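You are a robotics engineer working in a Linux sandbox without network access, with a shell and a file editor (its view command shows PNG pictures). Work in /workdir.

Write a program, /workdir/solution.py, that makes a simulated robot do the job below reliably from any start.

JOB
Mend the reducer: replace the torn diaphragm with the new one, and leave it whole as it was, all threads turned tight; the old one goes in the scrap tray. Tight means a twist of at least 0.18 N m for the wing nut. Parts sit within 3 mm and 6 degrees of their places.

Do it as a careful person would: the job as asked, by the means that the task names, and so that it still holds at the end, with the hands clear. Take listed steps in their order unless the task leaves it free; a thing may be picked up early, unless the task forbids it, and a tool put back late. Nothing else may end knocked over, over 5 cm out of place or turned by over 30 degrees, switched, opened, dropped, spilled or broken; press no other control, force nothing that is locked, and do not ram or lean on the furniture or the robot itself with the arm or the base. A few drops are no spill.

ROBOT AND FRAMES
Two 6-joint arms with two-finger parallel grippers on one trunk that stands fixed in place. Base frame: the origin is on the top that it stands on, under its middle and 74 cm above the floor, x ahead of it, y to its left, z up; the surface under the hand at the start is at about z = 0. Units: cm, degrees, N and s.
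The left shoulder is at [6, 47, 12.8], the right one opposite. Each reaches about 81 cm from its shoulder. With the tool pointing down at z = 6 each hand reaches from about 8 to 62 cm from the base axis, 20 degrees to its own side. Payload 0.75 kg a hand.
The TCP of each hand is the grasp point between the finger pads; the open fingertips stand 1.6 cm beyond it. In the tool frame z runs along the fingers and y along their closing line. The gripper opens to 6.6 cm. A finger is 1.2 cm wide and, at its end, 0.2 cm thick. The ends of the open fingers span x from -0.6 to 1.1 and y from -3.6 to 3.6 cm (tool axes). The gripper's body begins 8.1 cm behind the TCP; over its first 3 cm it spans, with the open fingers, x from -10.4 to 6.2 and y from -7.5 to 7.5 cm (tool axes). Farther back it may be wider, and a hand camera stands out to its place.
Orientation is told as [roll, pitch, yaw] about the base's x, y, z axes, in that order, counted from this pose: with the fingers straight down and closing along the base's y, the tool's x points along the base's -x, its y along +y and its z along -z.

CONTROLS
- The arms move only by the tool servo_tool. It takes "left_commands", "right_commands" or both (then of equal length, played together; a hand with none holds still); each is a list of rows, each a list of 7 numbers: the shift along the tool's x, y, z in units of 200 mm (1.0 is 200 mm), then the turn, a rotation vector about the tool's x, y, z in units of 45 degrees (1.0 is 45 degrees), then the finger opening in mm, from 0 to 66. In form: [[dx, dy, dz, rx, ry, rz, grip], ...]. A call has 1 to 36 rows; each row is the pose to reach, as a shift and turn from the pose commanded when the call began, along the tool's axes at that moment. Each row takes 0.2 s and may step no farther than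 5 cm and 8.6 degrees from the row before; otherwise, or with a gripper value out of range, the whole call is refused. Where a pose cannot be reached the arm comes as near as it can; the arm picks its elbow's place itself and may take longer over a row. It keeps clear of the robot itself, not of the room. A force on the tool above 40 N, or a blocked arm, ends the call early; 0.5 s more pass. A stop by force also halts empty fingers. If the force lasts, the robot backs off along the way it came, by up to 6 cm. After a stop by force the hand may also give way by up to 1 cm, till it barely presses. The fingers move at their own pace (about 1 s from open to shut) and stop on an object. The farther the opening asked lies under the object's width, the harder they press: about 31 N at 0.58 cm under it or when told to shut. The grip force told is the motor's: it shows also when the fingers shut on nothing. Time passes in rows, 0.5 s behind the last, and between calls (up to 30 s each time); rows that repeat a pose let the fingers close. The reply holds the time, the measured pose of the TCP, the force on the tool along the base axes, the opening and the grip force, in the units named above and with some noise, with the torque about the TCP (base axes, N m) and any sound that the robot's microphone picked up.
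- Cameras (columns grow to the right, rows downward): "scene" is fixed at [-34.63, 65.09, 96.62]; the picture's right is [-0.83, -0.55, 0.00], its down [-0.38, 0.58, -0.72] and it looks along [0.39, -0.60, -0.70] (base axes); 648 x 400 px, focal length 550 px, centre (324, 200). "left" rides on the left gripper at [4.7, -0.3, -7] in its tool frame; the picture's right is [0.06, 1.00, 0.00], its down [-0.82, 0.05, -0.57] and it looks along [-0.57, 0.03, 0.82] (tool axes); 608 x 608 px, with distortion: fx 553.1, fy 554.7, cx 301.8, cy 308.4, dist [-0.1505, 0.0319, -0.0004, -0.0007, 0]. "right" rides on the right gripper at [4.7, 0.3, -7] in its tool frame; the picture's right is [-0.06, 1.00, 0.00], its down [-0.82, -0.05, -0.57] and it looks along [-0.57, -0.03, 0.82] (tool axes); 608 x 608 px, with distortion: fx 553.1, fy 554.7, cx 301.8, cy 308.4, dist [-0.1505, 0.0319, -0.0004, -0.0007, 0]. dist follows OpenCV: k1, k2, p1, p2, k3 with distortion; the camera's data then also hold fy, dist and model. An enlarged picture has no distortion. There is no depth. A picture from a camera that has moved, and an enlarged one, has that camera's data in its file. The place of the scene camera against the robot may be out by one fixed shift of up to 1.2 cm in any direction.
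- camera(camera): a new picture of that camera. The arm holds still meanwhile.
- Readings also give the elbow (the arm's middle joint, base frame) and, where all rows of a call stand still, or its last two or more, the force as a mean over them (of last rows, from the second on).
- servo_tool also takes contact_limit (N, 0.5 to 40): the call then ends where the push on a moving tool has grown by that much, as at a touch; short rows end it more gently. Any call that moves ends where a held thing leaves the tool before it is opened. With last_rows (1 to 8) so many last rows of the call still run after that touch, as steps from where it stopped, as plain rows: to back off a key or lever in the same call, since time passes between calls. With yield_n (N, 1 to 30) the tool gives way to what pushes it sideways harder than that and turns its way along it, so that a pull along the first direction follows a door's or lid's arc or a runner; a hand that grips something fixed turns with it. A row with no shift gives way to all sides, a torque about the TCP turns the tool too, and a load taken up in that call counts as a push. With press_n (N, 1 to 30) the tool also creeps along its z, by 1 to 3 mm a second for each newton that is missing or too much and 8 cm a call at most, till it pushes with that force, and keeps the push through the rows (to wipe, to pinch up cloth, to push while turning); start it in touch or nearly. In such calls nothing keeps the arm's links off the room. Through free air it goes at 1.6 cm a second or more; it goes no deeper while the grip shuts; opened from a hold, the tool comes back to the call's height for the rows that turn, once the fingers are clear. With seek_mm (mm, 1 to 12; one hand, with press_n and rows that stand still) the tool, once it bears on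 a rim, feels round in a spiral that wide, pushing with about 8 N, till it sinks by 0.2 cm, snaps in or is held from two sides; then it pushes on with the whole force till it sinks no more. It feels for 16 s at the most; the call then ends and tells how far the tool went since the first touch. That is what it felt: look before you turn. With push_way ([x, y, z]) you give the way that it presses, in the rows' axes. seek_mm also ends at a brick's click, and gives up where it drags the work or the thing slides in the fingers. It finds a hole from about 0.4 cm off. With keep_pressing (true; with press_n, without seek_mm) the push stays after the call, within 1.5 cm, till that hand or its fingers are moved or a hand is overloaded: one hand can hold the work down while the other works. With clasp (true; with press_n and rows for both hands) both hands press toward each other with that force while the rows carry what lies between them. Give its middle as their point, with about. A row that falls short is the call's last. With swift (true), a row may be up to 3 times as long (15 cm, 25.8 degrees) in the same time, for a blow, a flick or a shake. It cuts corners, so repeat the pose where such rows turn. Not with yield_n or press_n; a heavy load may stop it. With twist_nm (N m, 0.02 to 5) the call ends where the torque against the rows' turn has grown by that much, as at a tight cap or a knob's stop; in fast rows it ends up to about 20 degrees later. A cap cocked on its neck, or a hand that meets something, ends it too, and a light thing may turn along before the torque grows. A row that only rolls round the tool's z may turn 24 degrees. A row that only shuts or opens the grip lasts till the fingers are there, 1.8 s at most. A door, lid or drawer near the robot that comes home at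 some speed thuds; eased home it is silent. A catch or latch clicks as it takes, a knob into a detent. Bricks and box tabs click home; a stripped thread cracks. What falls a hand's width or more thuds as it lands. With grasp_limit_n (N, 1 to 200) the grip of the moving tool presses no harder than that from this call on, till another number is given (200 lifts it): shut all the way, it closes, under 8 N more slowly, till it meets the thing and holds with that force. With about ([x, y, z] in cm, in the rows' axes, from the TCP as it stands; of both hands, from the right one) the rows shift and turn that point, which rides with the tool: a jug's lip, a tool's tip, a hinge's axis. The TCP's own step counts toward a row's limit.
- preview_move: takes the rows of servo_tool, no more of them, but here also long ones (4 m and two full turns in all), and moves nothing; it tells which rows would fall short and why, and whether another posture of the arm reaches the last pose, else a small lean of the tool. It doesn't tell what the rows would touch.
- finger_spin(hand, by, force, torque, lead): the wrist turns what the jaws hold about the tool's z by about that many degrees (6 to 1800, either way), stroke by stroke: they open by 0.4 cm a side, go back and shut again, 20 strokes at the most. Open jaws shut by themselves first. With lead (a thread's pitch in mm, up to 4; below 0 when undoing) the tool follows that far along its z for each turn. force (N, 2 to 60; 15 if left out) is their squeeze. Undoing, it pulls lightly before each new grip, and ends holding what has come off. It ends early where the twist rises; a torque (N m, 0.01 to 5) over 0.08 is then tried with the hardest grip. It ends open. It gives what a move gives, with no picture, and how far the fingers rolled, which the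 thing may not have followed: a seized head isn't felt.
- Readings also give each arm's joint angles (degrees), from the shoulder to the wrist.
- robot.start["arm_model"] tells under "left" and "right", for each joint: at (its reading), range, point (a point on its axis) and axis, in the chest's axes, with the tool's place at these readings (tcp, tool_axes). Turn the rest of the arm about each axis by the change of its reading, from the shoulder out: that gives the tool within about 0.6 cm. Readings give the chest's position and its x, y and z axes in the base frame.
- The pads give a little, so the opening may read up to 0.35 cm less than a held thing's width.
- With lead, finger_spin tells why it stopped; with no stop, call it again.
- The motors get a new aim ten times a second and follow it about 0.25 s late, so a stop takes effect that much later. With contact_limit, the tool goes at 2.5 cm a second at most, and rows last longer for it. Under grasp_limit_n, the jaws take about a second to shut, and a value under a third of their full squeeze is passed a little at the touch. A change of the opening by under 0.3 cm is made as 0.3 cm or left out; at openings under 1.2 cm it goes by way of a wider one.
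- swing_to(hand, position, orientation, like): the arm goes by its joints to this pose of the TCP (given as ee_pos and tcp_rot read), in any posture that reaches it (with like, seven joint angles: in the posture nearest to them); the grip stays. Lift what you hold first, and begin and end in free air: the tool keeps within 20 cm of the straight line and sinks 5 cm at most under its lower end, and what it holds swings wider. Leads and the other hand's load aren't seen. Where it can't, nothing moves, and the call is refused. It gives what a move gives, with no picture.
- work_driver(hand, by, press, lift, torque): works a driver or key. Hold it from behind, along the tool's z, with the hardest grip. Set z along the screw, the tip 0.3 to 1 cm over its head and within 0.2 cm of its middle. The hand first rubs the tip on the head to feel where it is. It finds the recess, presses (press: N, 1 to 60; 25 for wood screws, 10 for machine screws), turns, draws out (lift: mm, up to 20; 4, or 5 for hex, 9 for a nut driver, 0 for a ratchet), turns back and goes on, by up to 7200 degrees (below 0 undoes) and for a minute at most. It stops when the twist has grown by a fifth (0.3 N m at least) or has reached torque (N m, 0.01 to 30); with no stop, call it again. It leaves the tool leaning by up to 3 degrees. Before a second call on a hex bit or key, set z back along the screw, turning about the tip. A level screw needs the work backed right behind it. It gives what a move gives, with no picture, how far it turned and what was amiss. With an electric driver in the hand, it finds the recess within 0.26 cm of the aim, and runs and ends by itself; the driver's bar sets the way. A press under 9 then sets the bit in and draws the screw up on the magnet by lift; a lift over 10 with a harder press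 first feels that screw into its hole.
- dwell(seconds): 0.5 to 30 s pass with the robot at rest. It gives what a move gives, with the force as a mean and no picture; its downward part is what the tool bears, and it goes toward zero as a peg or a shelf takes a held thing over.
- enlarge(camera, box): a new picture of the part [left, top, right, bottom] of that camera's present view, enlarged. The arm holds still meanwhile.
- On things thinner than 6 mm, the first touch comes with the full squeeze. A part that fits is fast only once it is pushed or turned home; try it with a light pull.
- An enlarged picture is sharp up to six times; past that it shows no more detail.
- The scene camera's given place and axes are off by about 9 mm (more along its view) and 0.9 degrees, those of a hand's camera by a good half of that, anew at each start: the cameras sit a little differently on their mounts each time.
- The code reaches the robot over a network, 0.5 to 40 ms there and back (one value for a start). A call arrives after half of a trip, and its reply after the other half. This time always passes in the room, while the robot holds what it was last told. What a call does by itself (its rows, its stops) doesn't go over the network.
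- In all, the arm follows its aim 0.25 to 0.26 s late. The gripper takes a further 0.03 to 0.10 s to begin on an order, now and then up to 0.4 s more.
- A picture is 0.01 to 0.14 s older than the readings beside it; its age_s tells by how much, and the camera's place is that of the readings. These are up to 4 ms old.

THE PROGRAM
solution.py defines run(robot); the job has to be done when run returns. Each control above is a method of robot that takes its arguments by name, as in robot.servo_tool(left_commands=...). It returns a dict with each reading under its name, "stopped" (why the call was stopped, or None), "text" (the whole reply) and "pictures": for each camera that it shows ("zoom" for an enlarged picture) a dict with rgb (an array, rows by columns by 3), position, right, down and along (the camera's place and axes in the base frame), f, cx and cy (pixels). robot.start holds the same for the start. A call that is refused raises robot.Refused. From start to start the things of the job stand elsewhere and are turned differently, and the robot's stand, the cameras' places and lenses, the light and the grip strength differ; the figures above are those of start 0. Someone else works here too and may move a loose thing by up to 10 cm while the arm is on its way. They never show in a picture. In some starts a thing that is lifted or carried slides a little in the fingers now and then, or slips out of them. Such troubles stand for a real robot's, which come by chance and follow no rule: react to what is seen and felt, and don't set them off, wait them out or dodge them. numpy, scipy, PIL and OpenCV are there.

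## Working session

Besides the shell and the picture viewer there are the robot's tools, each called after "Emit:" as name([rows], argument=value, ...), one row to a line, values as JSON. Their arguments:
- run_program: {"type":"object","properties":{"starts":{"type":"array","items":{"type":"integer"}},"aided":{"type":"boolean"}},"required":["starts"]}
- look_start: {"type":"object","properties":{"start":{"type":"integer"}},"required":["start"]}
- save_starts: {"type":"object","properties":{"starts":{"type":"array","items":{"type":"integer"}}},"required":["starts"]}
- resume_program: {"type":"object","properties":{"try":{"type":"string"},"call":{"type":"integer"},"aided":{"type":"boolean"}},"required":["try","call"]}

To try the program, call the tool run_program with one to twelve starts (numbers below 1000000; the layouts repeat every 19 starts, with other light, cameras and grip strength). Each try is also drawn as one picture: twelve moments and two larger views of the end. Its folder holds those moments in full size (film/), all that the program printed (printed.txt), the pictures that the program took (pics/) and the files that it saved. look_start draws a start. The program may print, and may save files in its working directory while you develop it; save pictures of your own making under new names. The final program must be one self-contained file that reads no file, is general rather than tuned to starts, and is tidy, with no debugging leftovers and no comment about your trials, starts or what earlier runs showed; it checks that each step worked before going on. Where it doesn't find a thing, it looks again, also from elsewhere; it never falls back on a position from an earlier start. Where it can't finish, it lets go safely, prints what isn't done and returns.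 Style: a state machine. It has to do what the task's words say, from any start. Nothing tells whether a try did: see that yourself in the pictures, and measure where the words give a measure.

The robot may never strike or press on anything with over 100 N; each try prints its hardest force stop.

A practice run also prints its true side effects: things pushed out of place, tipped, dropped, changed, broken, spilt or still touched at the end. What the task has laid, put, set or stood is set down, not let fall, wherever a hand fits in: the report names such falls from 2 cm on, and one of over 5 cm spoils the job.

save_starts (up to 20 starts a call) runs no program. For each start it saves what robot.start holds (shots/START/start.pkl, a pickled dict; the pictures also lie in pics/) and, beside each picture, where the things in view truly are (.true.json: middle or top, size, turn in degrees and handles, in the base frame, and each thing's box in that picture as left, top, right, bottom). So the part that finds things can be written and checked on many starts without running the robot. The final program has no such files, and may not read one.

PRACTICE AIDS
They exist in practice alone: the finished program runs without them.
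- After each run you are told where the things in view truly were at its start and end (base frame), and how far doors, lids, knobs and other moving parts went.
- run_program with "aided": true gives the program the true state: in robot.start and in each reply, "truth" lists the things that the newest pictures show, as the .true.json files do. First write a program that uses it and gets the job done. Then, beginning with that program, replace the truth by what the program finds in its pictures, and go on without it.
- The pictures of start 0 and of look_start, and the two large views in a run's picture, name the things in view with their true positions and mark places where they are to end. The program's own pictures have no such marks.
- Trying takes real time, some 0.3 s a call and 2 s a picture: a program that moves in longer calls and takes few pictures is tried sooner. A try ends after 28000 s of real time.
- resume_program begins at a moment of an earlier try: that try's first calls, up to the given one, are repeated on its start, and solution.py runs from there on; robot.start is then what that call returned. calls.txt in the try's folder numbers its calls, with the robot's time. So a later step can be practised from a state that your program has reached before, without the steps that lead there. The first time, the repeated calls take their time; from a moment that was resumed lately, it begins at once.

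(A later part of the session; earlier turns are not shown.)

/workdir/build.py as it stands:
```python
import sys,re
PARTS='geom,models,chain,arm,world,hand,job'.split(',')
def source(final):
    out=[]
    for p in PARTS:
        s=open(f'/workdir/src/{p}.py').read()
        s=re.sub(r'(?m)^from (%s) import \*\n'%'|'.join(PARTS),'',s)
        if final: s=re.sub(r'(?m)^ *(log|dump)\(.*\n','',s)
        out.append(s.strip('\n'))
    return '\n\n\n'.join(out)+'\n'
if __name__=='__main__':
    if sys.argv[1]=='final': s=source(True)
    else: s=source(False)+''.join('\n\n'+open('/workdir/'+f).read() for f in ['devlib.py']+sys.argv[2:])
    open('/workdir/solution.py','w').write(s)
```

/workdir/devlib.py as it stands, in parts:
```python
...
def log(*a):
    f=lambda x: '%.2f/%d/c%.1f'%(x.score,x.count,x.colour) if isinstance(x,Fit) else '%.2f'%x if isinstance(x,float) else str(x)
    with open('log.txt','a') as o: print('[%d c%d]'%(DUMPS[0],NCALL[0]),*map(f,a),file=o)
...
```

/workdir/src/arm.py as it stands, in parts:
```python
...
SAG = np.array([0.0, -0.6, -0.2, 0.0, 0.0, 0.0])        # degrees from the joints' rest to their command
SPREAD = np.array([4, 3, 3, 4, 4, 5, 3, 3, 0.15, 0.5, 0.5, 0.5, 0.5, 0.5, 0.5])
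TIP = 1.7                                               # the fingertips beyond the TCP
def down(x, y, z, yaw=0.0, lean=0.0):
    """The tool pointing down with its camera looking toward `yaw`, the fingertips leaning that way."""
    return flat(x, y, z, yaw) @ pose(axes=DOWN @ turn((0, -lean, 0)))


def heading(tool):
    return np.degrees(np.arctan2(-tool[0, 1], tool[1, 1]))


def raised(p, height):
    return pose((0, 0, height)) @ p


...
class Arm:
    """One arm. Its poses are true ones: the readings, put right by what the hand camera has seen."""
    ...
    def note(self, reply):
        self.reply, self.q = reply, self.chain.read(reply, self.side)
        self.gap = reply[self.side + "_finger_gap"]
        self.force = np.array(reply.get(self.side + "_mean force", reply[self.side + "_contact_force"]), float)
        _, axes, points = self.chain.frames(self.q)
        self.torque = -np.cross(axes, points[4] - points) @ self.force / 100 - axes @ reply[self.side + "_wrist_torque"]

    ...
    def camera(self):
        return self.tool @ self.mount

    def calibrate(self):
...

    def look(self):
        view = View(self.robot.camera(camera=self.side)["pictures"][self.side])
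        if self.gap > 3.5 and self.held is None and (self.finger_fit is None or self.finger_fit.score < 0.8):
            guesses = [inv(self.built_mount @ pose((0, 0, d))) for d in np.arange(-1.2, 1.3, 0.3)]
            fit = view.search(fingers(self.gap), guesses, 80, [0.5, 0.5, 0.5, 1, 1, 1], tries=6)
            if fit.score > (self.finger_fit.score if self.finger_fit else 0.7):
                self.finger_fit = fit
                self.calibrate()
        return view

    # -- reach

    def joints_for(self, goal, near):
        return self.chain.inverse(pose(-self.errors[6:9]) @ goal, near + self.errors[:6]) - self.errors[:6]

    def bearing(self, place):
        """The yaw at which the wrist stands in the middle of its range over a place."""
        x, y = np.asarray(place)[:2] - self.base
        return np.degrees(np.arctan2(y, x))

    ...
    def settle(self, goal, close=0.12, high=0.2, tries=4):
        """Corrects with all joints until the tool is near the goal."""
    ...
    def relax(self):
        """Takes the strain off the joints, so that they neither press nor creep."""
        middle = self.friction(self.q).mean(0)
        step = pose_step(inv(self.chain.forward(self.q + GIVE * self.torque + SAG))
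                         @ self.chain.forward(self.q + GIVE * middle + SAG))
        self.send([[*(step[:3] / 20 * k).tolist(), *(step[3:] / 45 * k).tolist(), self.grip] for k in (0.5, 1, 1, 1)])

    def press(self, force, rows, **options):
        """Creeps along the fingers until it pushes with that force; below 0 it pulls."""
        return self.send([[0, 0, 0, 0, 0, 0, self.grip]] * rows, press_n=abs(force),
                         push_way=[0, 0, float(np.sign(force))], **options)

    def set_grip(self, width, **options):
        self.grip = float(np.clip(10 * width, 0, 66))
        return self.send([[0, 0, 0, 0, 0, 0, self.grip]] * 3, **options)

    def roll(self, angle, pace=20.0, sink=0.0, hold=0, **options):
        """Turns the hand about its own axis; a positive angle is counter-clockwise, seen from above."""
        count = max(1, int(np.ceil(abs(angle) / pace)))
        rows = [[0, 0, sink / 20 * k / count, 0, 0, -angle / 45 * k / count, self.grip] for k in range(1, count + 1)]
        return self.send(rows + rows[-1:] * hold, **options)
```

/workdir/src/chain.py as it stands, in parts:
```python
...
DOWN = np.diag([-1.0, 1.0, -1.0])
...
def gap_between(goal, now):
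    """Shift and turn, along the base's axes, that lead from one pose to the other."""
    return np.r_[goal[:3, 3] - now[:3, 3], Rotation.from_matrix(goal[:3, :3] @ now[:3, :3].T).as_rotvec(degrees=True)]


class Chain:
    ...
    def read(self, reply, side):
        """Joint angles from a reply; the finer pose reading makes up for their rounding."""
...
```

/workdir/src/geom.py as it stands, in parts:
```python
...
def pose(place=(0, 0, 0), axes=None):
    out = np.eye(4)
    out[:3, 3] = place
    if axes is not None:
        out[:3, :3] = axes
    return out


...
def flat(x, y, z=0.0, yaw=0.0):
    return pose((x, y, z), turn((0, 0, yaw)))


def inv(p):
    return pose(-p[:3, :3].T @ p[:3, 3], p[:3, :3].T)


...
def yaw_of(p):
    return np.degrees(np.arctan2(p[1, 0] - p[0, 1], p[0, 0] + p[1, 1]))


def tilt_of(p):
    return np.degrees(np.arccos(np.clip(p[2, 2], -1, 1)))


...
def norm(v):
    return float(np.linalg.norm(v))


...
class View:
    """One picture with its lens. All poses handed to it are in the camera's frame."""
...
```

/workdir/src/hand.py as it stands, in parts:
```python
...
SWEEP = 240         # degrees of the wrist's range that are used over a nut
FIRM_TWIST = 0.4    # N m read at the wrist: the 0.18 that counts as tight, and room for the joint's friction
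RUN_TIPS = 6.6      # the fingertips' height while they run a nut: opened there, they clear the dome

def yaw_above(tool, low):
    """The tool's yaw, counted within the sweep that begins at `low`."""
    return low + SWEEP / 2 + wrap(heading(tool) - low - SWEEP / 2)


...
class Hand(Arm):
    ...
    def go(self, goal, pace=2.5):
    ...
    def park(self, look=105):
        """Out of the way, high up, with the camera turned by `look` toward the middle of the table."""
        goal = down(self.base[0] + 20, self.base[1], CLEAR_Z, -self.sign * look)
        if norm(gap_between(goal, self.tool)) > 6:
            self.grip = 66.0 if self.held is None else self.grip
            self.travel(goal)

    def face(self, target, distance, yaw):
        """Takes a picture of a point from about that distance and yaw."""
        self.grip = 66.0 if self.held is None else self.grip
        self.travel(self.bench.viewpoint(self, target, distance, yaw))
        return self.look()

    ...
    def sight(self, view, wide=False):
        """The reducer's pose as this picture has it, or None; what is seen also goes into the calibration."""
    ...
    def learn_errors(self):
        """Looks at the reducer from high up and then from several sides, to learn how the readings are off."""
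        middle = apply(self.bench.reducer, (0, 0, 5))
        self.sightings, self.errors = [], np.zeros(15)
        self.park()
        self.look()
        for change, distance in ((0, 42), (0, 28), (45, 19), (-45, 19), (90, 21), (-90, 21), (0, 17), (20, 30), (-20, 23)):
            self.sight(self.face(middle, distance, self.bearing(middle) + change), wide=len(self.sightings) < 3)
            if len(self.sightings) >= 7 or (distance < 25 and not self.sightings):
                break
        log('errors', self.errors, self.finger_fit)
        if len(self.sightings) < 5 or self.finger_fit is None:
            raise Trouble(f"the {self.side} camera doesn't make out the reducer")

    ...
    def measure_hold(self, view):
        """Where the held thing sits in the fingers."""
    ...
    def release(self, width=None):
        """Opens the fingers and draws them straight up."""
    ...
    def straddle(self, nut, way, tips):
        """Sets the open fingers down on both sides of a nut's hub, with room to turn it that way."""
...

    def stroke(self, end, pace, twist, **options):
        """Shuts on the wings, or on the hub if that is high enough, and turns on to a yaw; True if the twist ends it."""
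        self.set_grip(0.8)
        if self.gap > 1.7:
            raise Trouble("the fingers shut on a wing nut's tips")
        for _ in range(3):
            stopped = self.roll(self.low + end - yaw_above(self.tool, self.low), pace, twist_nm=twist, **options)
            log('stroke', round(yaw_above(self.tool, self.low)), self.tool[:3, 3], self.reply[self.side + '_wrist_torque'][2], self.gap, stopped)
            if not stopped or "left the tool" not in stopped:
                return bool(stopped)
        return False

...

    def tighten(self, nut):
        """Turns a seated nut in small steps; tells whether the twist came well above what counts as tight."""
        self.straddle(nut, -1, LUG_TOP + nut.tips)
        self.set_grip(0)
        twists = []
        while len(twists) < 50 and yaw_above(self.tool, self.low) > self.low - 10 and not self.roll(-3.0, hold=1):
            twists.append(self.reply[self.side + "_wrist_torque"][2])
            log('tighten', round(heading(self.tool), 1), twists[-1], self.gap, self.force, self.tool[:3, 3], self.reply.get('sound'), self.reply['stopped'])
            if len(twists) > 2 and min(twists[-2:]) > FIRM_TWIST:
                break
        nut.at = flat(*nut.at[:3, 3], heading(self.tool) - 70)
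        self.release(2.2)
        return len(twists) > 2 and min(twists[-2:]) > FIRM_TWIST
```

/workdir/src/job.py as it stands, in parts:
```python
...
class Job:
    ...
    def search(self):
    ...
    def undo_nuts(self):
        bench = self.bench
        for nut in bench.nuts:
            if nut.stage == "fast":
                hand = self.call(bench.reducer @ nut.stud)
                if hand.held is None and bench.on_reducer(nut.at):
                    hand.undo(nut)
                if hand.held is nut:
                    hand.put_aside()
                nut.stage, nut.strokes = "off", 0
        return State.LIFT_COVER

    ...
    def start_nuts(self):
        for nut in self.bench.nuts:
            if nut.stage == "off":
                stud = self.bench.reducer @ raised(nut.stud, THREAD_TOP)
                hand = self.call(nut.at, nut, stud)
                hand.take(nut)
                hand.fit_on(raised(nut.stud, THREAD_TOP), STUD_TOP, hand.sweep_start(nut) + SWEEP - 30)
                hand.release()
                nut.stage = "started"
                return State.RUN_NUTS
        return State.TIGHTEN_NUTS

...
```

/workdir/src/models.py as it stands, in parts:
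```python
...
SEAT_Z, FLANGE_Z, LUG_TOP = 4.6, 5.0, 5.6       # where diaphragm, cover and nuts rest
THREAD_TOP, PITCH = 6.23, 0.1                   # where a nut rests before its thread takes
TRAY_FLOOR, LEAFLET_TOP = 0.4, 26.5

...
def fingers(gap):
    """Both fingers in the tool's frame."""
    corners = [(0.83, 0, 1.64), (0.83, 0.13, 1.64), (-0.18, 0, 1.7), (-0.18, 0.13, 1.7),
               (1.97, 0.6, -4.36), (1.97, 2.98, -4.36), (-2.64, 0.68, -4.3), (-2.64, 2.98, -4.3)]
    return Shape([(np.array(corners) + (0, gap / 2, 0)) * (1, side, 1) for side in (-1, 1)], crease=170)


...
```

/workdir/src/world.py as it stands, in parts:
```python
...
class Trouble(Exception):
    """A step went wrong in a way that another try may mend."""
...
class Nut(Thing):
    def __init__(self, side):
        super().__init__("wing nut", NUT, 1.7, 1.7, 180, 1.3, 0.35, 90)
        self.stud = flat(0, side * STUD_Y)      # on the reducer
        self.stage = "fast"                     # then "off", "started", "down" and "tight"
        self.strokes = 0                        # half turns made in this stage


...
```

View /workdir/tmp/m.png

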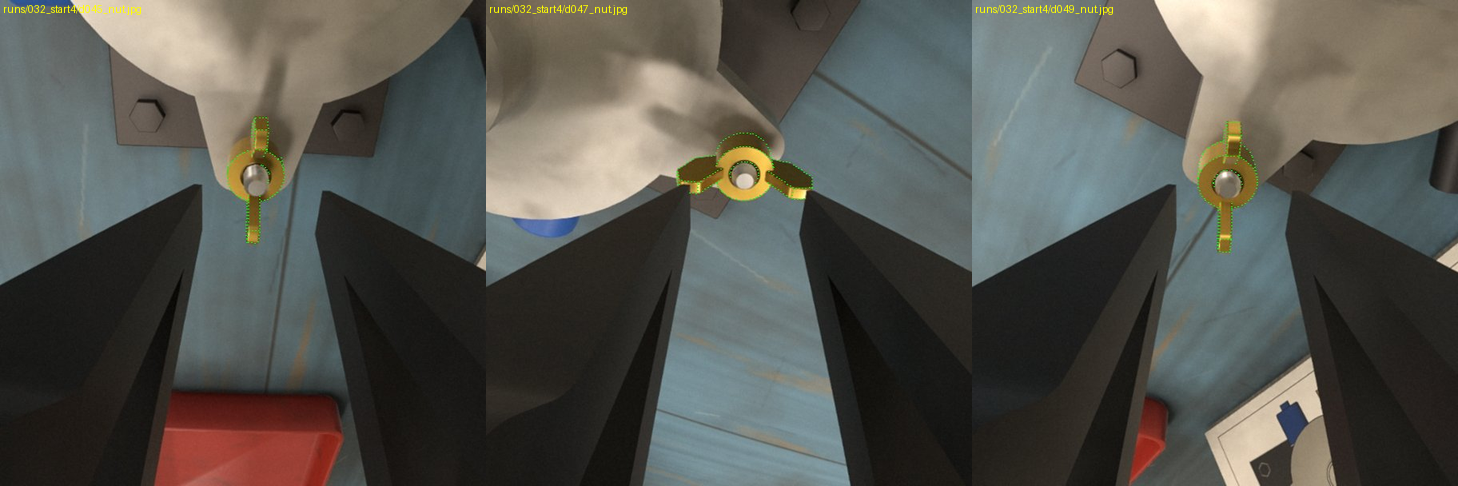

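```bash
cd /workdir; cat > ed.py <<'E'
def sub(f,a,b):
    f='/workdir/src/'+f+'.py' if '.' not in f else f
    s=open(f).read(); assert s.count(a)==1,(f,a,s.count(a)); open(f,'w').write(s.replace(a,b))
def span(f,a,b,new):
    f='/workdir/src/'+f+'.py'; s=open(f).read(); i=s.index(a); j=s.index(b,i+1) if b else len(s); open(f,'w').write(s[:i]+new+s[j:])
E
python3 - <<'E'
from ed import *
span('arm','    def look(self):','    # -- reach','''    def look(self):
        return View(self.robot.camera(camera=self.side)["pictures"][self.side])

    def see_fingers(self, view):
        """Learns from the open fingers in a picture how the camera sits on the hand."""
        guesses = [inv(self.built_mount @ pose((0, 0, d))) for d in np.arange(-2.7, 2.8, 0.3)]
        fit = view.search(fingers(self.gap), guesses, 100, [0.5, 0.5, 0.5, 1, 1, 1], tries=6)
        if fit.score > (self.finger_fit.score if self.finger_fit else 0.65):
            self.finger_fit = fit
            self.calibrate()

''')
sub('arm','0.15, 0.5, 0.5, 0.5, 0.5, 0.5, 0.5])','0.15, 0.4, 0.4, 0.7, 0.5, 0.5, 0.5])')
span('hand','        self.park()\n        self.look()','            if len(self.sightings) >= 7','''        self.park()
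        self.see_fingers(self.look())
        for change, distance in ((0, 42), (0, 28), (45, 19), (-45, 19), (90, 21), (-90, 21), (0, 17), (20, 30), (-20, 23)):
            view = self.face(middle, distance, self.bearing(middle) + change)
            self.see_fingers(view)
            self.sight(view, wide=len(self.sightings) < 3)
''')
sub('hand','RUN_TIPS = 6.6 ','FORK, LAG = 1.5, 30  # an opening that clears a nut\'s hub, and the degrees by which its wings trail such a fork\nRUN_TIPS = 6.55')
span('hand','    def stroke(self','    def tighten(self','''    def stroke(self, nut, end, pace, twist, width=FORK, **options):
        """Takes the wings between the fingers and turns them toward a yaw of the sweep; True if the twist ends it."""
        self.set_grip(width)
        if self.gap > 2.0:
            raise Trouble("the fingers shut on a wing nut's tips")
        before = yaw_above(self.tool, self.low)
        for _ in range(3):
            stopped = self.roll(self.low + end - yaw_above(self.tool, self.low), pace, twist_nm=twist, **options)
            log('stroke', round(yaw_above(self.tool, self.low)), self.tool[:3, 3], self.reply[self.side + '_wrist_torque'][2], self.gap, stopped and stopped[:50])
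            if not stopped or "left the tool" not in stopped:
                break
        rolled = yaw_above(self.tool, self.low) - before
        turned = np.sign(rolled) * max(0.0, abs(rolled) - LAG * self.gap / FORK)
        nut.at, nut.turns = flat(*nut.at[:3, 3], before + turned - 90), nut.turns + turned / 360
        return bool(stopped) and "left the tool" not in stopped

    def go_back(self, nut, way):
        """Lets go of the wings and stands ready beside them, as far back in the sweep as there is room."""
        first = self.low - 15 if way > 0 else self.low + SWEEP - 165
        yaw, (x, y) = first + (yaw_of(nut.at) + 90 - first) % 180, nut.at[:2, 3]
        self.set_grip(2.2 if self.tool[2, 3] < RUN_TIPS + TIP - 0.25 else 4.0)
        self.keep_place(down(x, y, RUN_TIPS + TIP, heading(self.tool)), 0.3)
        if self.gap < 3.5:
            self.set_grip(4.0)
        if self.roll(yaw - yaw_above(self.tool, self.low)):
            raise Trouble("the fingers meet something beside a wing nut")
        self.keep_place(down(x, y, RUN_TIPS + TIP, heading(self.tool)), 0.17)

    def keep_place(self, tool, close):
        way = gap_between(tool, self.tool)
        if norm(way[:2]) > close or abs(way[2]) > close:
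            self.settle(tool, 0.12, 0.15, 6)
            self.relax()
            if norm(gap_between(tool, self.tool)[:3]) > 0.5:
                raise Trouble("the hand doesn't keep its place over a wing nut")

    def comes_off(self, nut):
        """Tries a nut with a light pull on its hub, and lifts it off if it follows."""
        self.set_grip(0)
        tool = self.tool
        self.press(-3.0, 12)
        log('pull', self.tool[2, 3] - tool[2, 3], self.force, self.gap)
        if self.tool[2, 3] < tool[2, 3] + 0.2 or abs(self.gap - nut.width) > 0.25:
            self.relax()
            return False
        self.held, self.hold = nut, inv(tool) @ flat(*nut.at[:2, 3], THREAD_TOP, heading(tool) - 90)
        self.go(raised(tool, 2.0), 0.4)
        self.measure_hold(self.look())
        return True

    def undo(self, nut):
        """Runs a nut up its stud and lifts it off; one that binds on the way is run in a little and out again."""
        self.straddle(nut, 1, RUN_TIPS if nut.turns > 0.5 else LUG_TOP + nut.tips)
        if nut.turns <= 0.5:
            self.stroke(nut, yaw_above(self.tool, self.low) - self.low + 55, 7.0, 0.6, 0.0)
        for _ in range(24):
            self.go_back(nut, 1)
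            if nut.turns > THREAD_TURNS:
                if self.comes_off(nut):
                    return
                self.go_back(nut, 1)
            if self.stroke(nut, SWEEP, 12.0, 0.3):
                self.stroke(nut, 0, 12.0, 0.3)
                self.stroke(nut, SWEEP, 12.0, 0.3)
        raise Trouble("a wing nut doesn't come off")

    def run_down(self, nut):
        """Starts a nut's thread with its hub held square, and turns it down until the twist grows."""
        self.straddle(nut, -1, RUN_TIPS)
        for strokes in range(20):
            high = strokes < 2 and nut.at[2, 3] > THREAD_TOP - 0.3
            if self.stroke(nut, 0, 12.0 if nut.turns > 1.2 else 7.0, 0.15, 0.9 if high else FORK):
                return self.release(2.6)
            self.go_back(nut, -1)
        raise Trouble("a wing nut doesn't run down its thread")

''')
sub('models',"TRAY_FLOOR, LEAFLET_TOP","THREAD_TURNS = (THREAD_TOP - LUG_TOP) / PITCH\nTRAY_FLOOR, LEAFLET_TOP")
sub('world',"self.strokes = 0                        # half turns made in this stage","self.turns = 0.0                        # how far it has been run up its thread")
sub('job','nut.stage, nut.strokes = "off", 0','nut.stage = "off"')
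sub('job','''                nut.stage = "started"
                return''','''                nut.stage, nut.turns = "started", THREAD_TURNS
                return''')
E
python3 build.py dev; python3 -c "import solution"
```

```text
(no output)
```

Emit:
run_program(starts=[5,4,8,13], aided=true)

```text
start 5: the program ran to its end; ended at 1182 s after 667 calls; force stops 0; side effects: none; picture: runs/033_start5/film.png
truly, at the start (base frame, cm): new diaphragm middle [23.4, 15.8, 1.1], turned -150.0 degrees; reducer cover middle [24.5, -6.0, 7.1], turned -90.0 degrees; wing nut middle [24.5, 0.6, 6.5], turned -90.0 degrees; wing nut middle [24.5, -12.6, 6.5], turned -90.0 degrees; scrap top [24.5, -37.0, 0.4], turned -90.0 degrees; leaflet middle [52.2, -2.9, 13.3], turned -76.0 degrees; scrap tray middle [24.5, -37.0, 1.4], turned -90.0 degrees
truly, at the end (base frame, cm): reducer cover middle [24.5, -6.0, 7.1], turned -90.0 degrees; wing nut middle [24.5, 0.6, 6.5], turned 160.0 degrees; wing nut middle [24.5, -12.6, 6.5], turned -71.0 degrees; torn diaphragm middle [24.6, -36.9, 1.5], turned -174.0 degrees; scrap top [24.5, -37.0, 0.4], turned -90.0 degrees; scrap tray middle [24.5, -37.0, 1.4], turned -90.0 degrees
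The reducer is mended.

start 4: the program ran to its end; ended at 1126 s after 646 calls; force stops 0; side effects: none; picture: runs/033_start4/film.png
truly, at the start (base frame, cm): new diaphragm middle [11.9, 25.6, 1.1], turned -103.0 degrees; reducer cover middle [29.5, 9.0, 7.1], turned -90.0 degrees; wing nut middle [29.5, 15.6, 6.5], turned -90.0 degrees; wing nut middle [29.5, 2.4, 6.5], turned -90.0 degrees; scrap top [29.5, -22.0, 0.4], turned -90.0 degrees; leaflet middle [51.6, 3.3, 13.3], turned -99.0 degrees; scrap tray middle [29.5, -22.0, 1.4], turned -90.0 degrees
truly, at the end (base frame, cm): reducer cover middle [29.5, 9.0, 7.1], turned -90.0 degrees; wing nut middle [29.5, 15.6, 6.5], turned 142.0 degrees; wing nut middle [29.5, 2.4, 6.5], turned -178.0 degrees; torn diaphragm middle [29.7, -21.8, 1.5], turned -106.0 degrees; scrap top [29.5, -22.0, 0.4], turned -90.0 degrees; scrap tray middle [29.5, -22.0, 1.4], turned -90.0 degrees
The reducer is mended.

start 8: the program ran to its end; ended at 834 s after 499 calls; force stops 0; side effects: gr nut0 is still touched; picture: runs/033_start8/film.png
truly, at the start (base frame, cm): new diaphragm middle [25.6, 22.1, 1.1], turned 0.0 degrees; reducer cover middle [19.5, -1.0, 7.1], turned -90.0 degrees; wing nut middle [19.5, 5.6, 6.5], turned -90.0 degrees; wing nut middle [19.5, -7.6, 6.5], turned -90.0 degrees; scrap top [19.5, -32.0, 0.4], turned -90.0 degrees; leaflet middle [45.0, -0.7, 13.3], turned -92.0 degrees; scrap tray middle [19.5, -32.0, 1.4], turned -90.0 degrees
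truly, at the end (base frame, cm): reducer cover middle [19.6, -0.9, 7.1], turned -90.0 degrees; wing nut middle [18.9, 15.0, 2.9], turned 89.0 degrees; wing nut middle [7.4, -12.5, 0.9], turned -144.0 degrees; torn diaphragm middle [19.5, -31.7, 1.5], turned -145.0 degrees; scrap top [19.5, -32.0, 0.4], turned -90.0 degrees; leaflet middle [45.0, -0.7, 13.3], turned -92.0 degrees; scrap tray middle [19.5, -32.0, 1.4], turned -90.0 degrees
Trouble in the step 'seat the new diaphragm': the new diaphragm doesn't sit in its place
Trouble in the step 'put the cover back': the cover is no longer where it was
Trouble in the step 'put the wing nuts on their studs': the wing nut isn't made out in the fingers
Trouble in the step 'put the wing nuts on their studs': the wing nut isn't made out in the fingers
Trouble in the step 'put the wing nuts on their studs': the wing nut isn't made out in the fingers
Trouble in the step 'put the wing nuts on their studs': the wing nut isn't made out in the fingers
Trouble in the step 'put the wing nuts on their studs': the wing nut isn't made out in the fingers
Trouble in the step 'put the wing nuts on their studs': the wing nut isn't made out in the fingers
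Trouble in the step 'put the wing nuts on their studs': the wing nut isn't made out in the fingers
Not done: put the wing nuts on their studs; run the wing nuts down; turn the wing nuts tight

start 13: the program ran to its end; ended at 1162 s after 664 calls; force stops 0; side effects: none; picture: runs/033_start13/film.png
truly, at the start (base frame, cm): new diaphragm middle [27.4, 20.2, 1.1], turned -111.0 degrees; reducer cover middle [14.5, 14.0, 7.1], turned -90.0 degrees; wing nut middle [14.5, 20.6, 6.5], turned -90.0 degrees; wing nut middle [14.5, 7.4, 6.5], turned -90.0 degrees; scrap top [14.5, -17.0, 0.4], turned -90.0 degrees; scrap tray middle [14.5, -17.0, 1.4], turned -90.0 degrees
truly, at the end (base frame, cm): reducer cover middle [14.5, 14.0, 7.1], turned -90.0 degrees; wing nut middle [14.5, 20.6, 6.5], turned -19.0 degrees; wing nut middle [14.5, 7.4, 6.5], turned -71.0 degrees; torn diaphragm middle [14.4, -16.7, 1.5], turned -113.0 degrees; scrap top [14.6, -16.9, 0.4], turned -90.0 degrees; lid middle [52.0, 73.0, 23.6], turned -100.0 degrees; white spirit bottle middle [52.0, 73.0, 12.2], turned -100.0 degrees; scrap tray middle [14.6, -16.9, 1.4], turned -90.0 degrees
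The reducer is mended.
```

```bash
cd /workdir; sed -n '/===== SEAT_NEW/,$p' runs/033_start8/log.txt | cut -c1-130 | head -75 | sed 's/  */ /g'
```

```text
[42 c331] ===== SEAT_NEW
[42 c335] spot new diaphragm 0.80/431/c1.0 [26.02 22.68 -0.12 0.13 -0.02 -1.84]
[43 c337] spot new diaphragm 0.86/566/c1.0 [26.04 22.53 -0.12 -0.01 0.02 -2.25]
[44 c347] truth new diaphragm [25.8 22.3 2.4 0. 1. ]
[44 c347] hold new diaphragm 0.79/628/c1.0 [ -0.03 0.04 -2.7 -0.11 -0.52 108.61] 1.15
[45 c351] truth new diaphragm [19.6 -0.9 7.6 37. 0. ]
[45 c351] hold new diaphragm 0.79/627/c1.0 [ -0.03 0.04 -2.71 -0.04 -0.82 108.61] 1.15
[46 c351] sight left 0.78/282/c0.3 [-0.03 -0.02 -0. 0.07 0.15 -0.06]
[47 c357] entry 0.06 [-0.02 -0. 0.26 0.07 -0.47 36.06] [ 1.5 -2.4 3.6]
[47 c358] pressed [-0.03 -0.02 0.02 -0.1 -0.48 36.02] [ 0.15 -0.51 8.52] None
[47 c359] truth new diaphragm [19.5 -1. 5.7 37. 0. ]
[47 c359] hold new diaphragm 0.74/621/c1.0 [ -0.03 0.04 -2.68 -0.65 -0.78 107.7 ] 1.15
[48 c359] seen [-0.03 -0.01 0.06 -0.51 -0.13 35.12]
[48 c364] truth new diaphragm [19.6 -1.2 5.8 37. 2. ]
[48 c364] spot new diaphragm 0.53/430/c1.0 [20.43 -0.92 4.6 -0.04 -0.03 0.27]
[49 c364] TROUBLE the new diaphragm doesn't sit in its place
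[49 c364] ===== RECOVER
[49 c364] ===== SEARCH
[49 c364] ===== SEAT_NEW
[49 c366] spot new diaphragm 0.53/430/c1.0 [20.41 -0.93 4.6 -0.03 -0.02 -0.52]
[50 c368] spot new diaphragm 0.56/563/c1.0 [20.44 -0.92 4.64 -0.01 -0.06 -1.26]
[51 c379] truth new diaphragm [19.6 -1.1 9.8 35. 4. ]
[51 c379] hold new diaphragm 0.81/625/c1.0 [-0.03 0.05 -2.44 -1.75 -2.81 71.83] 1.15
[52 c381] truth new diaphragm [19.4 -1. 7.8 36. 1. ]
[52 c381] hold new diaphragm 0.81/623/c1.0 [-0.03 0.05 -2.44 -1.67 -2.87 72.32] 1.15
[53 c381] sight left 0.74/286/c0.3 [ 0. -0.03 0.01 0.18 0.08 0.09]
[54 c387] entry 0.01 [-0.11 0.07 0.21 0.57 0.53 -0.09] [0.1 1.2 3.1]
[54 c388] pressed [-0.09 0.04 0.02 0.21 0.5 -0.12] [-0.13 -0.56 7.82] None
[54 c389] truth new diaphragm [19.4 -1. 5.7 36. 0. ]
[54 c389] hold new diaphragm 0.77/608/c1.0 [-0.03 0.05 -2.39 -2.31 -3.86 71.78] 1.15
[55 c389] seen [-0.08 0.04 0.07 -0.83 0.12 -0.64]
[55 c394] spot new diaphragm 0.75/434/c1.0 [20.4 -0.71 4.62 -0.11 0.08 -1.24]
[56 c394] ===== REFIT_COVER
[56 c396] spot cover 0.57/437/c1.0 [ 1.52 18.82 0.05 -0.06 -0.23 -95.14]
[57 c398] truth reducer cover [ -3.9 11.7 2.1 174. 0. ]
[57 c398] spot cover 0.04/593/c0.2 [ 2.27 17.9 0.05 0. -0. -93.93]
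[58 c398] TROUBLE the cover is no longer where it was
[58 c398] ===== RECOVER
[58 c401] ===== SEARCH
[58 c401] ===== REFIT_COVER
[58 c403] spot cover 0.65/322/c1.0 [ -3.42 11.57 0.09 -0.07 -0.2 -96.41]
[59 c406] spot cover 0.71/555/c0.8 [ -3.41 11.58 0.26 -0.71 0.18 -96.77]
[60 c417] truth reducer cover [ -4. 11.7 3.5 173. 1. ]
[60 c417] hold cover 0.76/532/c0.7 [ -0.07 0.06 -4.44 1.14 -0.52 179.73] 3.15
[61 c422] truth reducer cover [ 19.5 -0.7 10.1 -90. 1. ]
[61 c422] hold cover 0.63/529/c0.6 [ -0.07 0.06 -4.45 1.2 -0.56 179.74] 3.15
[62 c428] entry 0.02 [-0.07 0.07 1.82 0.57 0.29 -0.05] [ 0.5 -2.3 2. ]
[62 c429] pressed [-0.07 0.07 -0.07 0.05 0.12 -0.01] [-0.77 -0.26 6.79] None
[62 c430] truth reducer cover [ 19.5 -0.9 7.1 -90. 0. ]
[62 c430] hold cover 0.61/529/c0.7 [ -0.06 0.08 -4.39 1.15 -1.08 179.7 ] 3.15
[63 c430] seen [-0.08 0.05 -0.01 -0.29 0.15 -0.04]
[63 c435] spot cover 0.69/453/c1.0 [20.48 -0.54 4.99 -0.13 0.08 -0.28]
[64 c435] ===== START_NUTS
[64 c438] spot wing nut 0.81/139/c0.8 [ 17.65 15.23 0.01 -0.05 -0.02 -161.86]
[65 c440] spot wing nut 0.78/150/c0.7 [ 17.68 15.17 0.01 0.02 -0.02 -161.87]
[66 c451] truth wing nut [ 17.3 14.8 2.4 109. 0. ]
[66 c451] hold wing nut 0.72/185/c0.7 [ 0.02 0.04 -2.03 -0.38 0.11 -89.91] 1.28
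[67 c454] truth wing nut [ 19.7 5.5 9.3 -160. 0. ]
[67 c454] hold wing nut 0.71/185/c0.8 [ 0. 0.04 -2.02 -0.1 -0.11 -89.68] 1.28
[68 c463] entry 0.33 [ 0.11 -0.2 0.9 -0.4 -0.41 -69.48] [-0.2 -1. -3.4]
[68 c464] pressed [ 0.2 -0.48 0.89 -1.07 -1.39 -69.48] [ 0.83 -4.48 5.95] None
[68 c465] truth wing nut [ 19.9 5.1 8. -159. 1. ]
[68 c465] truth wing nut [ 7.4 -12.5 0.9 -144. 0. ]
[68 c465] hold wing nut 0.72/207/c0.9 [ 0.01 0.05 -2. 0.73 0.93 -89.7 ] 1.28
[69 c465] seen [ 0.2 -0.46 0.9 -0.46 -0.26 -69.5 ]
[69 c469] hold wing nut 0.72/207/c0.8 [ 0. 0.05 -2.01 0.58 0.92 -89.68] 1.28
[70 c482] entry 0.35 [ 0.13 -0.17 0.92 1.94 -2.59 -69.62] [ 1.8 -5.8 0.8]
[70 c483] pressed [ 0.27 0.11 0.52 1.65 -4.07 -69.01] [-0.91 0.86 7.58] None
[70 c484] truth wing nut [ 19.9 5.7 7.8 175. 23. ]
[70 c484] hold wing nut 0.36/186/c1.0 [ 0.36 -0.06 -2.57 2.55 2.95 -100.07] 1.22
[71 c484] TROUBLE the wing nut isn't made out in the fingers
[71 c484] ===== RECOVER
[71 c484] ===== SEARCH
[71 c484] ===== START_NUTS
[71 c486] truth wing nut [ 19. 5.2 9.7 174. 26. ]
```

```bash
cd /workdir; grep -E "stroke|pull|=====" runs/033_start4/log.txt | sed 's/  */ /g' | cut -c1-62 | awk '{printf "%s | ", $0; if(NR%3==0) print ""}'
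```

```text
[0 c0] ===== CLEAR_VIEW | [0 c2] ===== SURVEY | [16 c45] ===== SEARCH | 
[20 c54] ===== UNDO_NUTS | [22 c68] stroke -36 [30.81 16.23 7.7 ] 0.03 1.23 None | [22 c76] stroke 68 [30.73 16.45 8.18] -0.05 1.55 None | 
[22 c80] stroke 68 [30.74 16.5 8.27] -0.05 1.50 None | [22 c84] stroke 68 [30.78 16.52 8.29] -0.05 1.55 None | [22 c88] stroke 68 [30.79 16.53 8.32] -0.04 1.52 None | 
[22 c92] stroke 68 [30.8 16.48 8.35] -0.07 1.52 None | [22 c96] stroke 68 [30.77 16.46 8.39] -0.05 1.55 None | [22 c100] stroke 67 [30.67 16.34 8.44] -0.08 1.45 None | 
[22 c108] stroke 68 [30.89 16.46 8.33] -0.09 1.50 None | [22 c112] stroke 68 [30.9 16.43 8.38] -0.08 1.50 None | [22 c116] stroke 68 [30.83 16.47 8.39] -0.08 1.35 None | 
[22 c120] stroke 68 [30.87 16.43 8.43] -0.08 1.52 None | [22 c126] stroke 68 [30.88 16.43 8.29] -0.07 1.50 None | [22 c130] stroke 68 [30.83 16.27 8.35] -0.06 1.48 None | 
[22 c134] pull 0.51 [-0.41 -0.32 -4.78] 1.27 | [26 c162] stroke -36 [30.92 3.04 7.55] -0.05 1.20 None | [26 c169] stroke 58 [31.03 3.24 8.21] -0.10 1.50 None | 
[26 c173] stroke 59 [31.11 3.17 8.29] -0.07 1.52 None | [26 c177] stroke 58 [31.09 3.24 8.33] -0.03 1.50 None | [26 c181] stroke 58 [31.09 3.13 8.42] -0.04 1.55 None | 
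[26 c188] stroke 58 [31.03 3.21 8.38] -0.04 1.50 None | [26 c192] stroke 58 [30.99 3.24 8.42] -0.03 1.52 None | [26 c200] stroke 59 [31.05 3.25 8.23] -0.06 1.48 None | 
[26 c204] stroke 58 [31.04 3.16 8.31] -0.05 1.55 None | [26 c208] stroke 58 [31.04 3.17 8.36] -0.07 1.55 None | [26 c212] stroke 58 [30.93 3.13 8.43] -0.08 1.32 None | 
[26 c220] stroke 58 [31.02 3.21 8.34] -0.06 1.50 None | [26 c224] stroke 58 [31.02 3.16 8.41] -0.07 1.52 None | [26 c228] stroke 58 [30.95 3.09 8.45] -0.01 1.40 None | 
[26 c235] pull 1.83 [-3.11 4.82 -3.89] 1.30 | [28 c251] ===== LIFT_COVER | [32 c281] ===== SCRAP_TORN | 
[39 c315] ===== SEAT_NEW | [46 c349] ===== REFIT_COVER | [52 c379] ===== START_NUTS | 
[57 c410] ===== RUN_NUTS | [58 c421] stroke -171 [30.76 16.29 8.23] -0.03 1.30 None | [58 c425] stroke -171 [30.8 16.31 8.23] 0.05 1.23 None | 
[58 c429] stroke -171 [30.68 16.33 8.27] 0.00 1.50 None | [58 c433] stroke -171 [30.6 16.29 8.31] 0.00 1.55 None | [58 c437] stroke -171 [30.65 16.33 8.37] 0.00 1.52 None | 
[58 c441] stroke -172 [30.55 16.25 8.37] 0.02 1.50 None | [58 c445] stroke -171 [30.61 16.22 8.36] 0.03 1.50 None | [58 c449] stroke -172 [30.58 16.29 8.38] 0.05 1.52 None | 
[58 c453] stroke -171 [30.64 16.21 8.4 ] 0.06 1.50 None | [58 c457] stroke -171 [30.58 16.23 8.39] 0.04 1.52 None | [58 c461] stroke -171 [30.57 16.17 8.39] 0.04 1.57 None | 
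[58 c465] stroke -172 [30.63 16.26 8.4 ] 0.04 1.50 None | [58 c469] stroke -65 [30.68 16.1 8.46] 0.08 1.57 stopped in ro | [58 c472] ===== START_NUTS | 
[63 c506] ===== RUN_NUTS | [64 c517] stroke -181 [30.9 3.1 8.24] 0.02 1.30 None | [64 c521] stroke -181 [30.93 3.1 8.24] 0.07 1.23 None | 
[64 c525] stroke -181 [30.82 3.04 8.35] 0.02 1.50 None | [64 c529] stroke -181 [30.72 3.06 8.35] 0.05 1.50 None | [64 c533] stroke -181 [30.73 3.06 8.41] 0.03 1.52 None | 
[64 c540] stroke -181 [30.78 3.08 8.25] 0.06 1.50 None | [64 c544] stroke -180 [30.72 3.05 8.33] 0.07 1.52 None | [64 c548] stroke -181 [30.7 3.03 8.38] 0.08 1.50 None | 
[64 c552] stroke -181 [30.68 3. 8.41] 0.06 1.55 None | [64 c558] stroke -181 [30.7 3.08 8.36] 0.07 1.52 None | [64 c562] stroke -181 [30.66 3.13 8.34] 0.04 1.60 None | 
[64 c566] stroke -181 [30.64 3.15 8.37] 0.05 1.52 None | [64 c570] stroke -25 [30.86 2.79 8.4 ] 0.02 1.43 stopped in ro | [64 c573] ===== START_NUTS | 
[64 c573] ===== TIGHTEN_NUTS | [70 c644] ===== FINISH | 
```

```bash
cd /workdir; cat > t17.py <<'E'
from dev import *
from arm import *
np.set_printoptions(suppress=True,precision=2,linewidth=220)
d=f'runs/{sys.argv[1]}'
C,start=pickle.load(open(d+'/calls.pkl','rb')); M=[]
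f=open(d+'/meta.pkl','rb')
try:
    while True: M.append(pickle.load(f))
except EOFError: pass
class R: pass
r=R(); r.start=start; arms={s:Arm(r,s) for s in('left','right')}
lo,hi=int(sys.argv[2]),int(sys.argv[3]); prev={}
for n,k,rep,st in C:
    side='left' if 'left_commands' in k else 'right'; a=arms[side]; a.note(rep)
    if lo<=n<=hi:
        m=[m for m in M if m['side']==side and m['call']>hi]; m=m[0] if m else [m for m in M if m['side']==side][-1]
        a.errors=m['errors']; t=a.tool
        print(n,[f for f in st if f not in('send','play')][0][:8].ljust(8),t[:3,3],'tilt %.1f'%tilt_of(t@pose(axes=DOWN)),'dq',(a.q-prev[side])[:5],'F',a.force,a.gap,'S' if rep['stopped'] else '')
    prev[side]=a.q
E
python3 t17.py 033_start8 452 483 | sed 's/  */ /g'; python3 t17.py 033_start8 356 363 | sed 's/  */ /g'; head -3 runs/033_start8/log.txt; grep -E "scan|errors" runs/033_start8/log.txt | head -5
```

```text
452 move [17.79 15.08 10.56] tilt 0.7 dq [-0.16 -7. -6.19 0.26 12.9 ] F [ 0.3 -0.9 -4.9] 1.28 
453 move [20.41 5.87 10.54] tilt 0.5 dq [ 1.25 17.43 -24.41 -0.37 7.9 ] F [-3.1 10.4 -1.8] 1.28 
455 move [20.36 5.89 10.52] tilt 0.5 dq [-0.02 0.01 0.01 0.16 0.09] F [ 3.6 -8.8 0.8] 1.28 
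456 trim [20.37 5.89 10.16] tilt 0.3 dq [-0.05 0.1 0.58 0.09 -0.84] F [-0.9 0.8 1.6] 1.28 
457 trim [20.35 5.95 9.8 ] tilt 0.8 dq [-0.01 0.48 -0.02 0.01 0.12] F [-0.2 1.4 2.7] 1.28 
458 trim [20.43 5.76 9.57] tilt 0.1 dq [-0.03 0.02 0.43 0.04 -1.21] F [ 1. -1.6 3.4] 1.28 
459 trim [20.35 5.97 9.34] tilt 0.4 dq [ 0.02 -0.02 0.51 -0.01 -0.09] F [-0.1 -2.7 3.9] 1.28 
460 trim [20.39 5.94 9.15] tilt 0.4 dq [-0.03 0.19 0.08 -0.01 -0.3 ] F [ 0. -2. 10.4] 1.28 
461 trim [20.48 5.69 9.14] tilt 0.4 dq [-0.04 -0.05 0.09 0.09 -0.9 ] F [ 2.9 -8.4 -0.9] 1.28 
462 trim [20.46 5.7 9.16] tilt 0.4 dq [ 0.03 -0.02 -0.02 -0.01 0.07] F [ 1.2 -4. 10.6] 1.28 
463 trim [20.48 5.7 9.15] tilt 0.4 dq [-0.07 0.01 -0.01 0.11 -0.01] F [-0.2 -1. -3.4] 1.28 
464 press [20.56 5.45 9.14] tilt 1.5 dq [ 0.01 -0.23 0.39 -0.01 -1.28] F [ 0.83 -4.48 5.95] 1.28 
466 relax [20.55 5.44 9.18] tilt 1.5 dq [ 0.04 -0.01 -0.05 -0.05 0.05] F [ 0.19 0.62 -5.11] 1.28 
467 move [20.55 5.44 10.47] tilt 1.3 dq [ 0.01 -0.63 -1.63 -0.03 2.48] F [ 0.4 -1.8 -5. ] 1.28 
468 move [20.36 5.99 10.66] tilt 1.3 dq [-0.02 -1.17 1.41 0.02 -0.22] F [ 3.7 -11.4 0.5] 1.28 
470 move [20.43 5.89 10.5 ] tilt 0.8 dq [ 0.06 0.6 -0.6 -0.22 0.47] F [-3.5 9.6 -1.7] 1.28 
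471 trim [20.39 5.91 10.33] tilt 0.9 dq [ 0.08 0.03 0.31 -0.11 -0.37] F [ 1.4 -2.1 3.7] 1.28 
472 trim [20.27 5.89 10.1 ] tilt 0.8 dq [ 0.02 0.15 0.22 0.32 -0.28] F [-0.7 -1.7 3.1] 1.28 
473 trim [20.35 5.86 9.71] tilt 0.9 dq [-0.03 0.26 0.37 -0.13 -0.73] F [ 1.2 -2.2 3.4] 1.28 
474 trim [20.31 6.04 9.2 ] tilt 0.6 dq [ 0.01 0.18 0.76 -0.1 -0.65] F [-1.6 4.2 -0.4] 1.28 
475 trim [20.27 5.96 9.06] tilt 0.6 dq [ 0.05 0.18 0.01 0.09 -0.23] F [ 0. -2.2 10.7] 1.28 
476 trim [20.25 5.89 9.03] tilt 0.9 dq [ 0.07 -0.04 0.11 -0.04 -0.32] F [-0.8 -1.9 0.7] 1.28 
477 trim [20.24 5.9 9.04] tilt 1.2 dq [ 0.01 -0.2 0.29 -0. -0.39] F [-2. -5.4 9.6] 1.28 
478 trim [20.09 5.64 9.18] tilt 2.1 dq [ 0.69 -0.19 0.03 -0.94 -0.54] F [ 1.8 -5.2 -2.6] 1.28 
479 trim [20.07 5.63 9.13] tilt 2.6 dq [ 0.4 0.08 -0.03 -0.88 0.02] F [-2. 4.9 6.4] 1.28 
480 trim [20.31 5.73 9.14] tilt 3.1 dq [ 0.01 -0.02 0.02 -0.83 0.03] F [ 1. -3.1 -0.2] 1.28 
481 trim [20.28 5.72 9.16] tilt 3.3 dq [ 0.15 -0.02 0. -0.25 0.01] F [ 0.9 -0.7 7.3] 1.28 
482 trim [20.38 5.73 9.15] tilt 3.6 dq [ 0.01 -0. 0.03 -0.33 -0.09] F [ 1.8 -5.8 0.8] 1.28 
483 press [20.49 6.04 8.75] tilt 4.9 dq [ 0.03 -0.95 2.35 -0.76 -2.63] F [-0.91 0.86 7.58] 1.22 
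356 trim [20.26 -0.74 7.76] tilt 0.5 dq [ 0.02 0.01 0.55 0.01 -0.55] F [ 1.2 -3.2 2.6] 1.15 
357 trim [20.27 -0.76 7.56] tilt 0.5 dq [-0. 0.13 0.15 -0.02 -0.3 ] F [ 1.5 -2.4 3.6] 1.15 
358 press [20.27 -0.77 7.33] tilt 0.4 dq [ 0.02 0.02 0.43 -0.01 -0.61] F [ 0.15 -0.51 8.52] 1.15 
360 relax [20.39 -1.02 7.89] tilt 0.4 dq [-0.01 -0.3 -0.6 -0.11 0.1 ] F [-0.48 0.72 -5.43] 1.15 
361 set_grip [20.39 -1.04 8.02] tilt 0.6 dq [ 0.01 -0.11 -0.07 0. 0.05] F [ 0.04 -1.03 -4.44] 2.14 
362 move [20.27 -0.58 10.66] tilt 0.2 dq [-0.06 -1.58 -2.42 0.08 4.78] F [-0.7 0.8 -5. ] 2.14 
363 move [18.94 3.15 15.99] tilt 0.1 dq [ 0.23 -10.04 6.06 -0.06 3.86] F [ 3.7 -11.9 0.4] 6.59 
[0 c0] ===== CLEAR_VIEW
[0 c2] ===== SURVEY
[0 c6]    truth new diaphragm [25.6 22.1  1.1  0.   0. ]
[0 c6] scan 0.58/199/c0.6 0.48 [20.33 -0.68  0.01 -0.    0.   -0.33]
[1 c7] scan 0.58/290/c0.9 0.56 [48.61 -0.21  0.01 -0.05  0.08 -2.67]
[9 c24] errors [-2.13  0.09  0.23  3.74 -1.56 -1.82 -0.59  0.33  0.01  0.4  -0.7   0.09 -0.15  0.11 -0.21] 0.84/262/c1.0
[16 c43] errors [ 0.37 -0.12 -0.02 -1.52 -1.   -1.15  0.28  0.53  0.01  0.1   0.32 -0.44  0.34  0.06  0.17] 0.88/306/c1.0
[16 c46] scan 0.89/62/c1.0 0.71 [26.9  23.51  0.    0.02 -0.01 -0.04]
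```

```bash
cd /workdir && ls && wc -l src/*.py && cat build.py && cat ed.py && ls runs | tail -12
```

```text
build.py
crop.py
dev.py
devlib.py
e1.py
e2.py
e3.py
e4.py
e5.py
e6.py
ed.py
lib0.py
mk.sh
mont.py
old
pics
plot.py
runs
shots
solution.py
src
start0
t1.py
t10.py
t11.py
t12.py
t13.py
t14.py
t15.py
t16.py
t17.py
t2.py
t3.py
t4.py
t5.py
t6.py
t7.py
t8.py
t9.py
tmp
xlib.py
  214 src/arm.py
   64 src/chain.py
  315 src/geom.py
  395 src/hand.py
  237 src/job.py
   81 src/models.py
  179 src/world.py
 1485 total
import sys,re
PARTS='geom,models,chain,arm,world,hand,job'.split(',')
def source(final):
    out=[]
    for p in PARTS:
        s=open(f'/workdir/src/{p}.py').read()
        s=re.sub(r'(?m)^from (%s) import \*\n'%'|'.join(PARTS),'',s)
        if final: s=re.sub(r'(?m)^ *(log|dump)\(.*\n','',s)
        out.append(s.strip('\n'))
    return '\n\n\n'.join(out)+'\n'
if __name__=='__main__':
    if sys.argv[1]=='final': s=source(True)
    else: s=source(False)+''.join('\n\n'+open('/workdir/'+f).read() for f in ['devlib.py']+sys.argv[2:])
    open('/workdir/solution.py','w').write(s)
def sub(f,a,b):
    f='/workdir/src/'+f+'.py' if '.' not in f else f
    s=open(f).read(); assert s.count(a)==1,(f,a,s.count(a)); open(f,'w').write(s.replace(a,b))
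def span(f,a,b,new):
    f='/workdir/src/'+f+'.py'; s=open(f).read(); i=s.index(a); j=s.index(b,i+1) if b else len(s); open(f,'w').write(s[:i]+new+s[j:])
030_start6
030_start9
031_start12
031_start6
032_start12
032_start4
032_start5
032_start6
033_start13
033_start4
033_start5
033_start8
```

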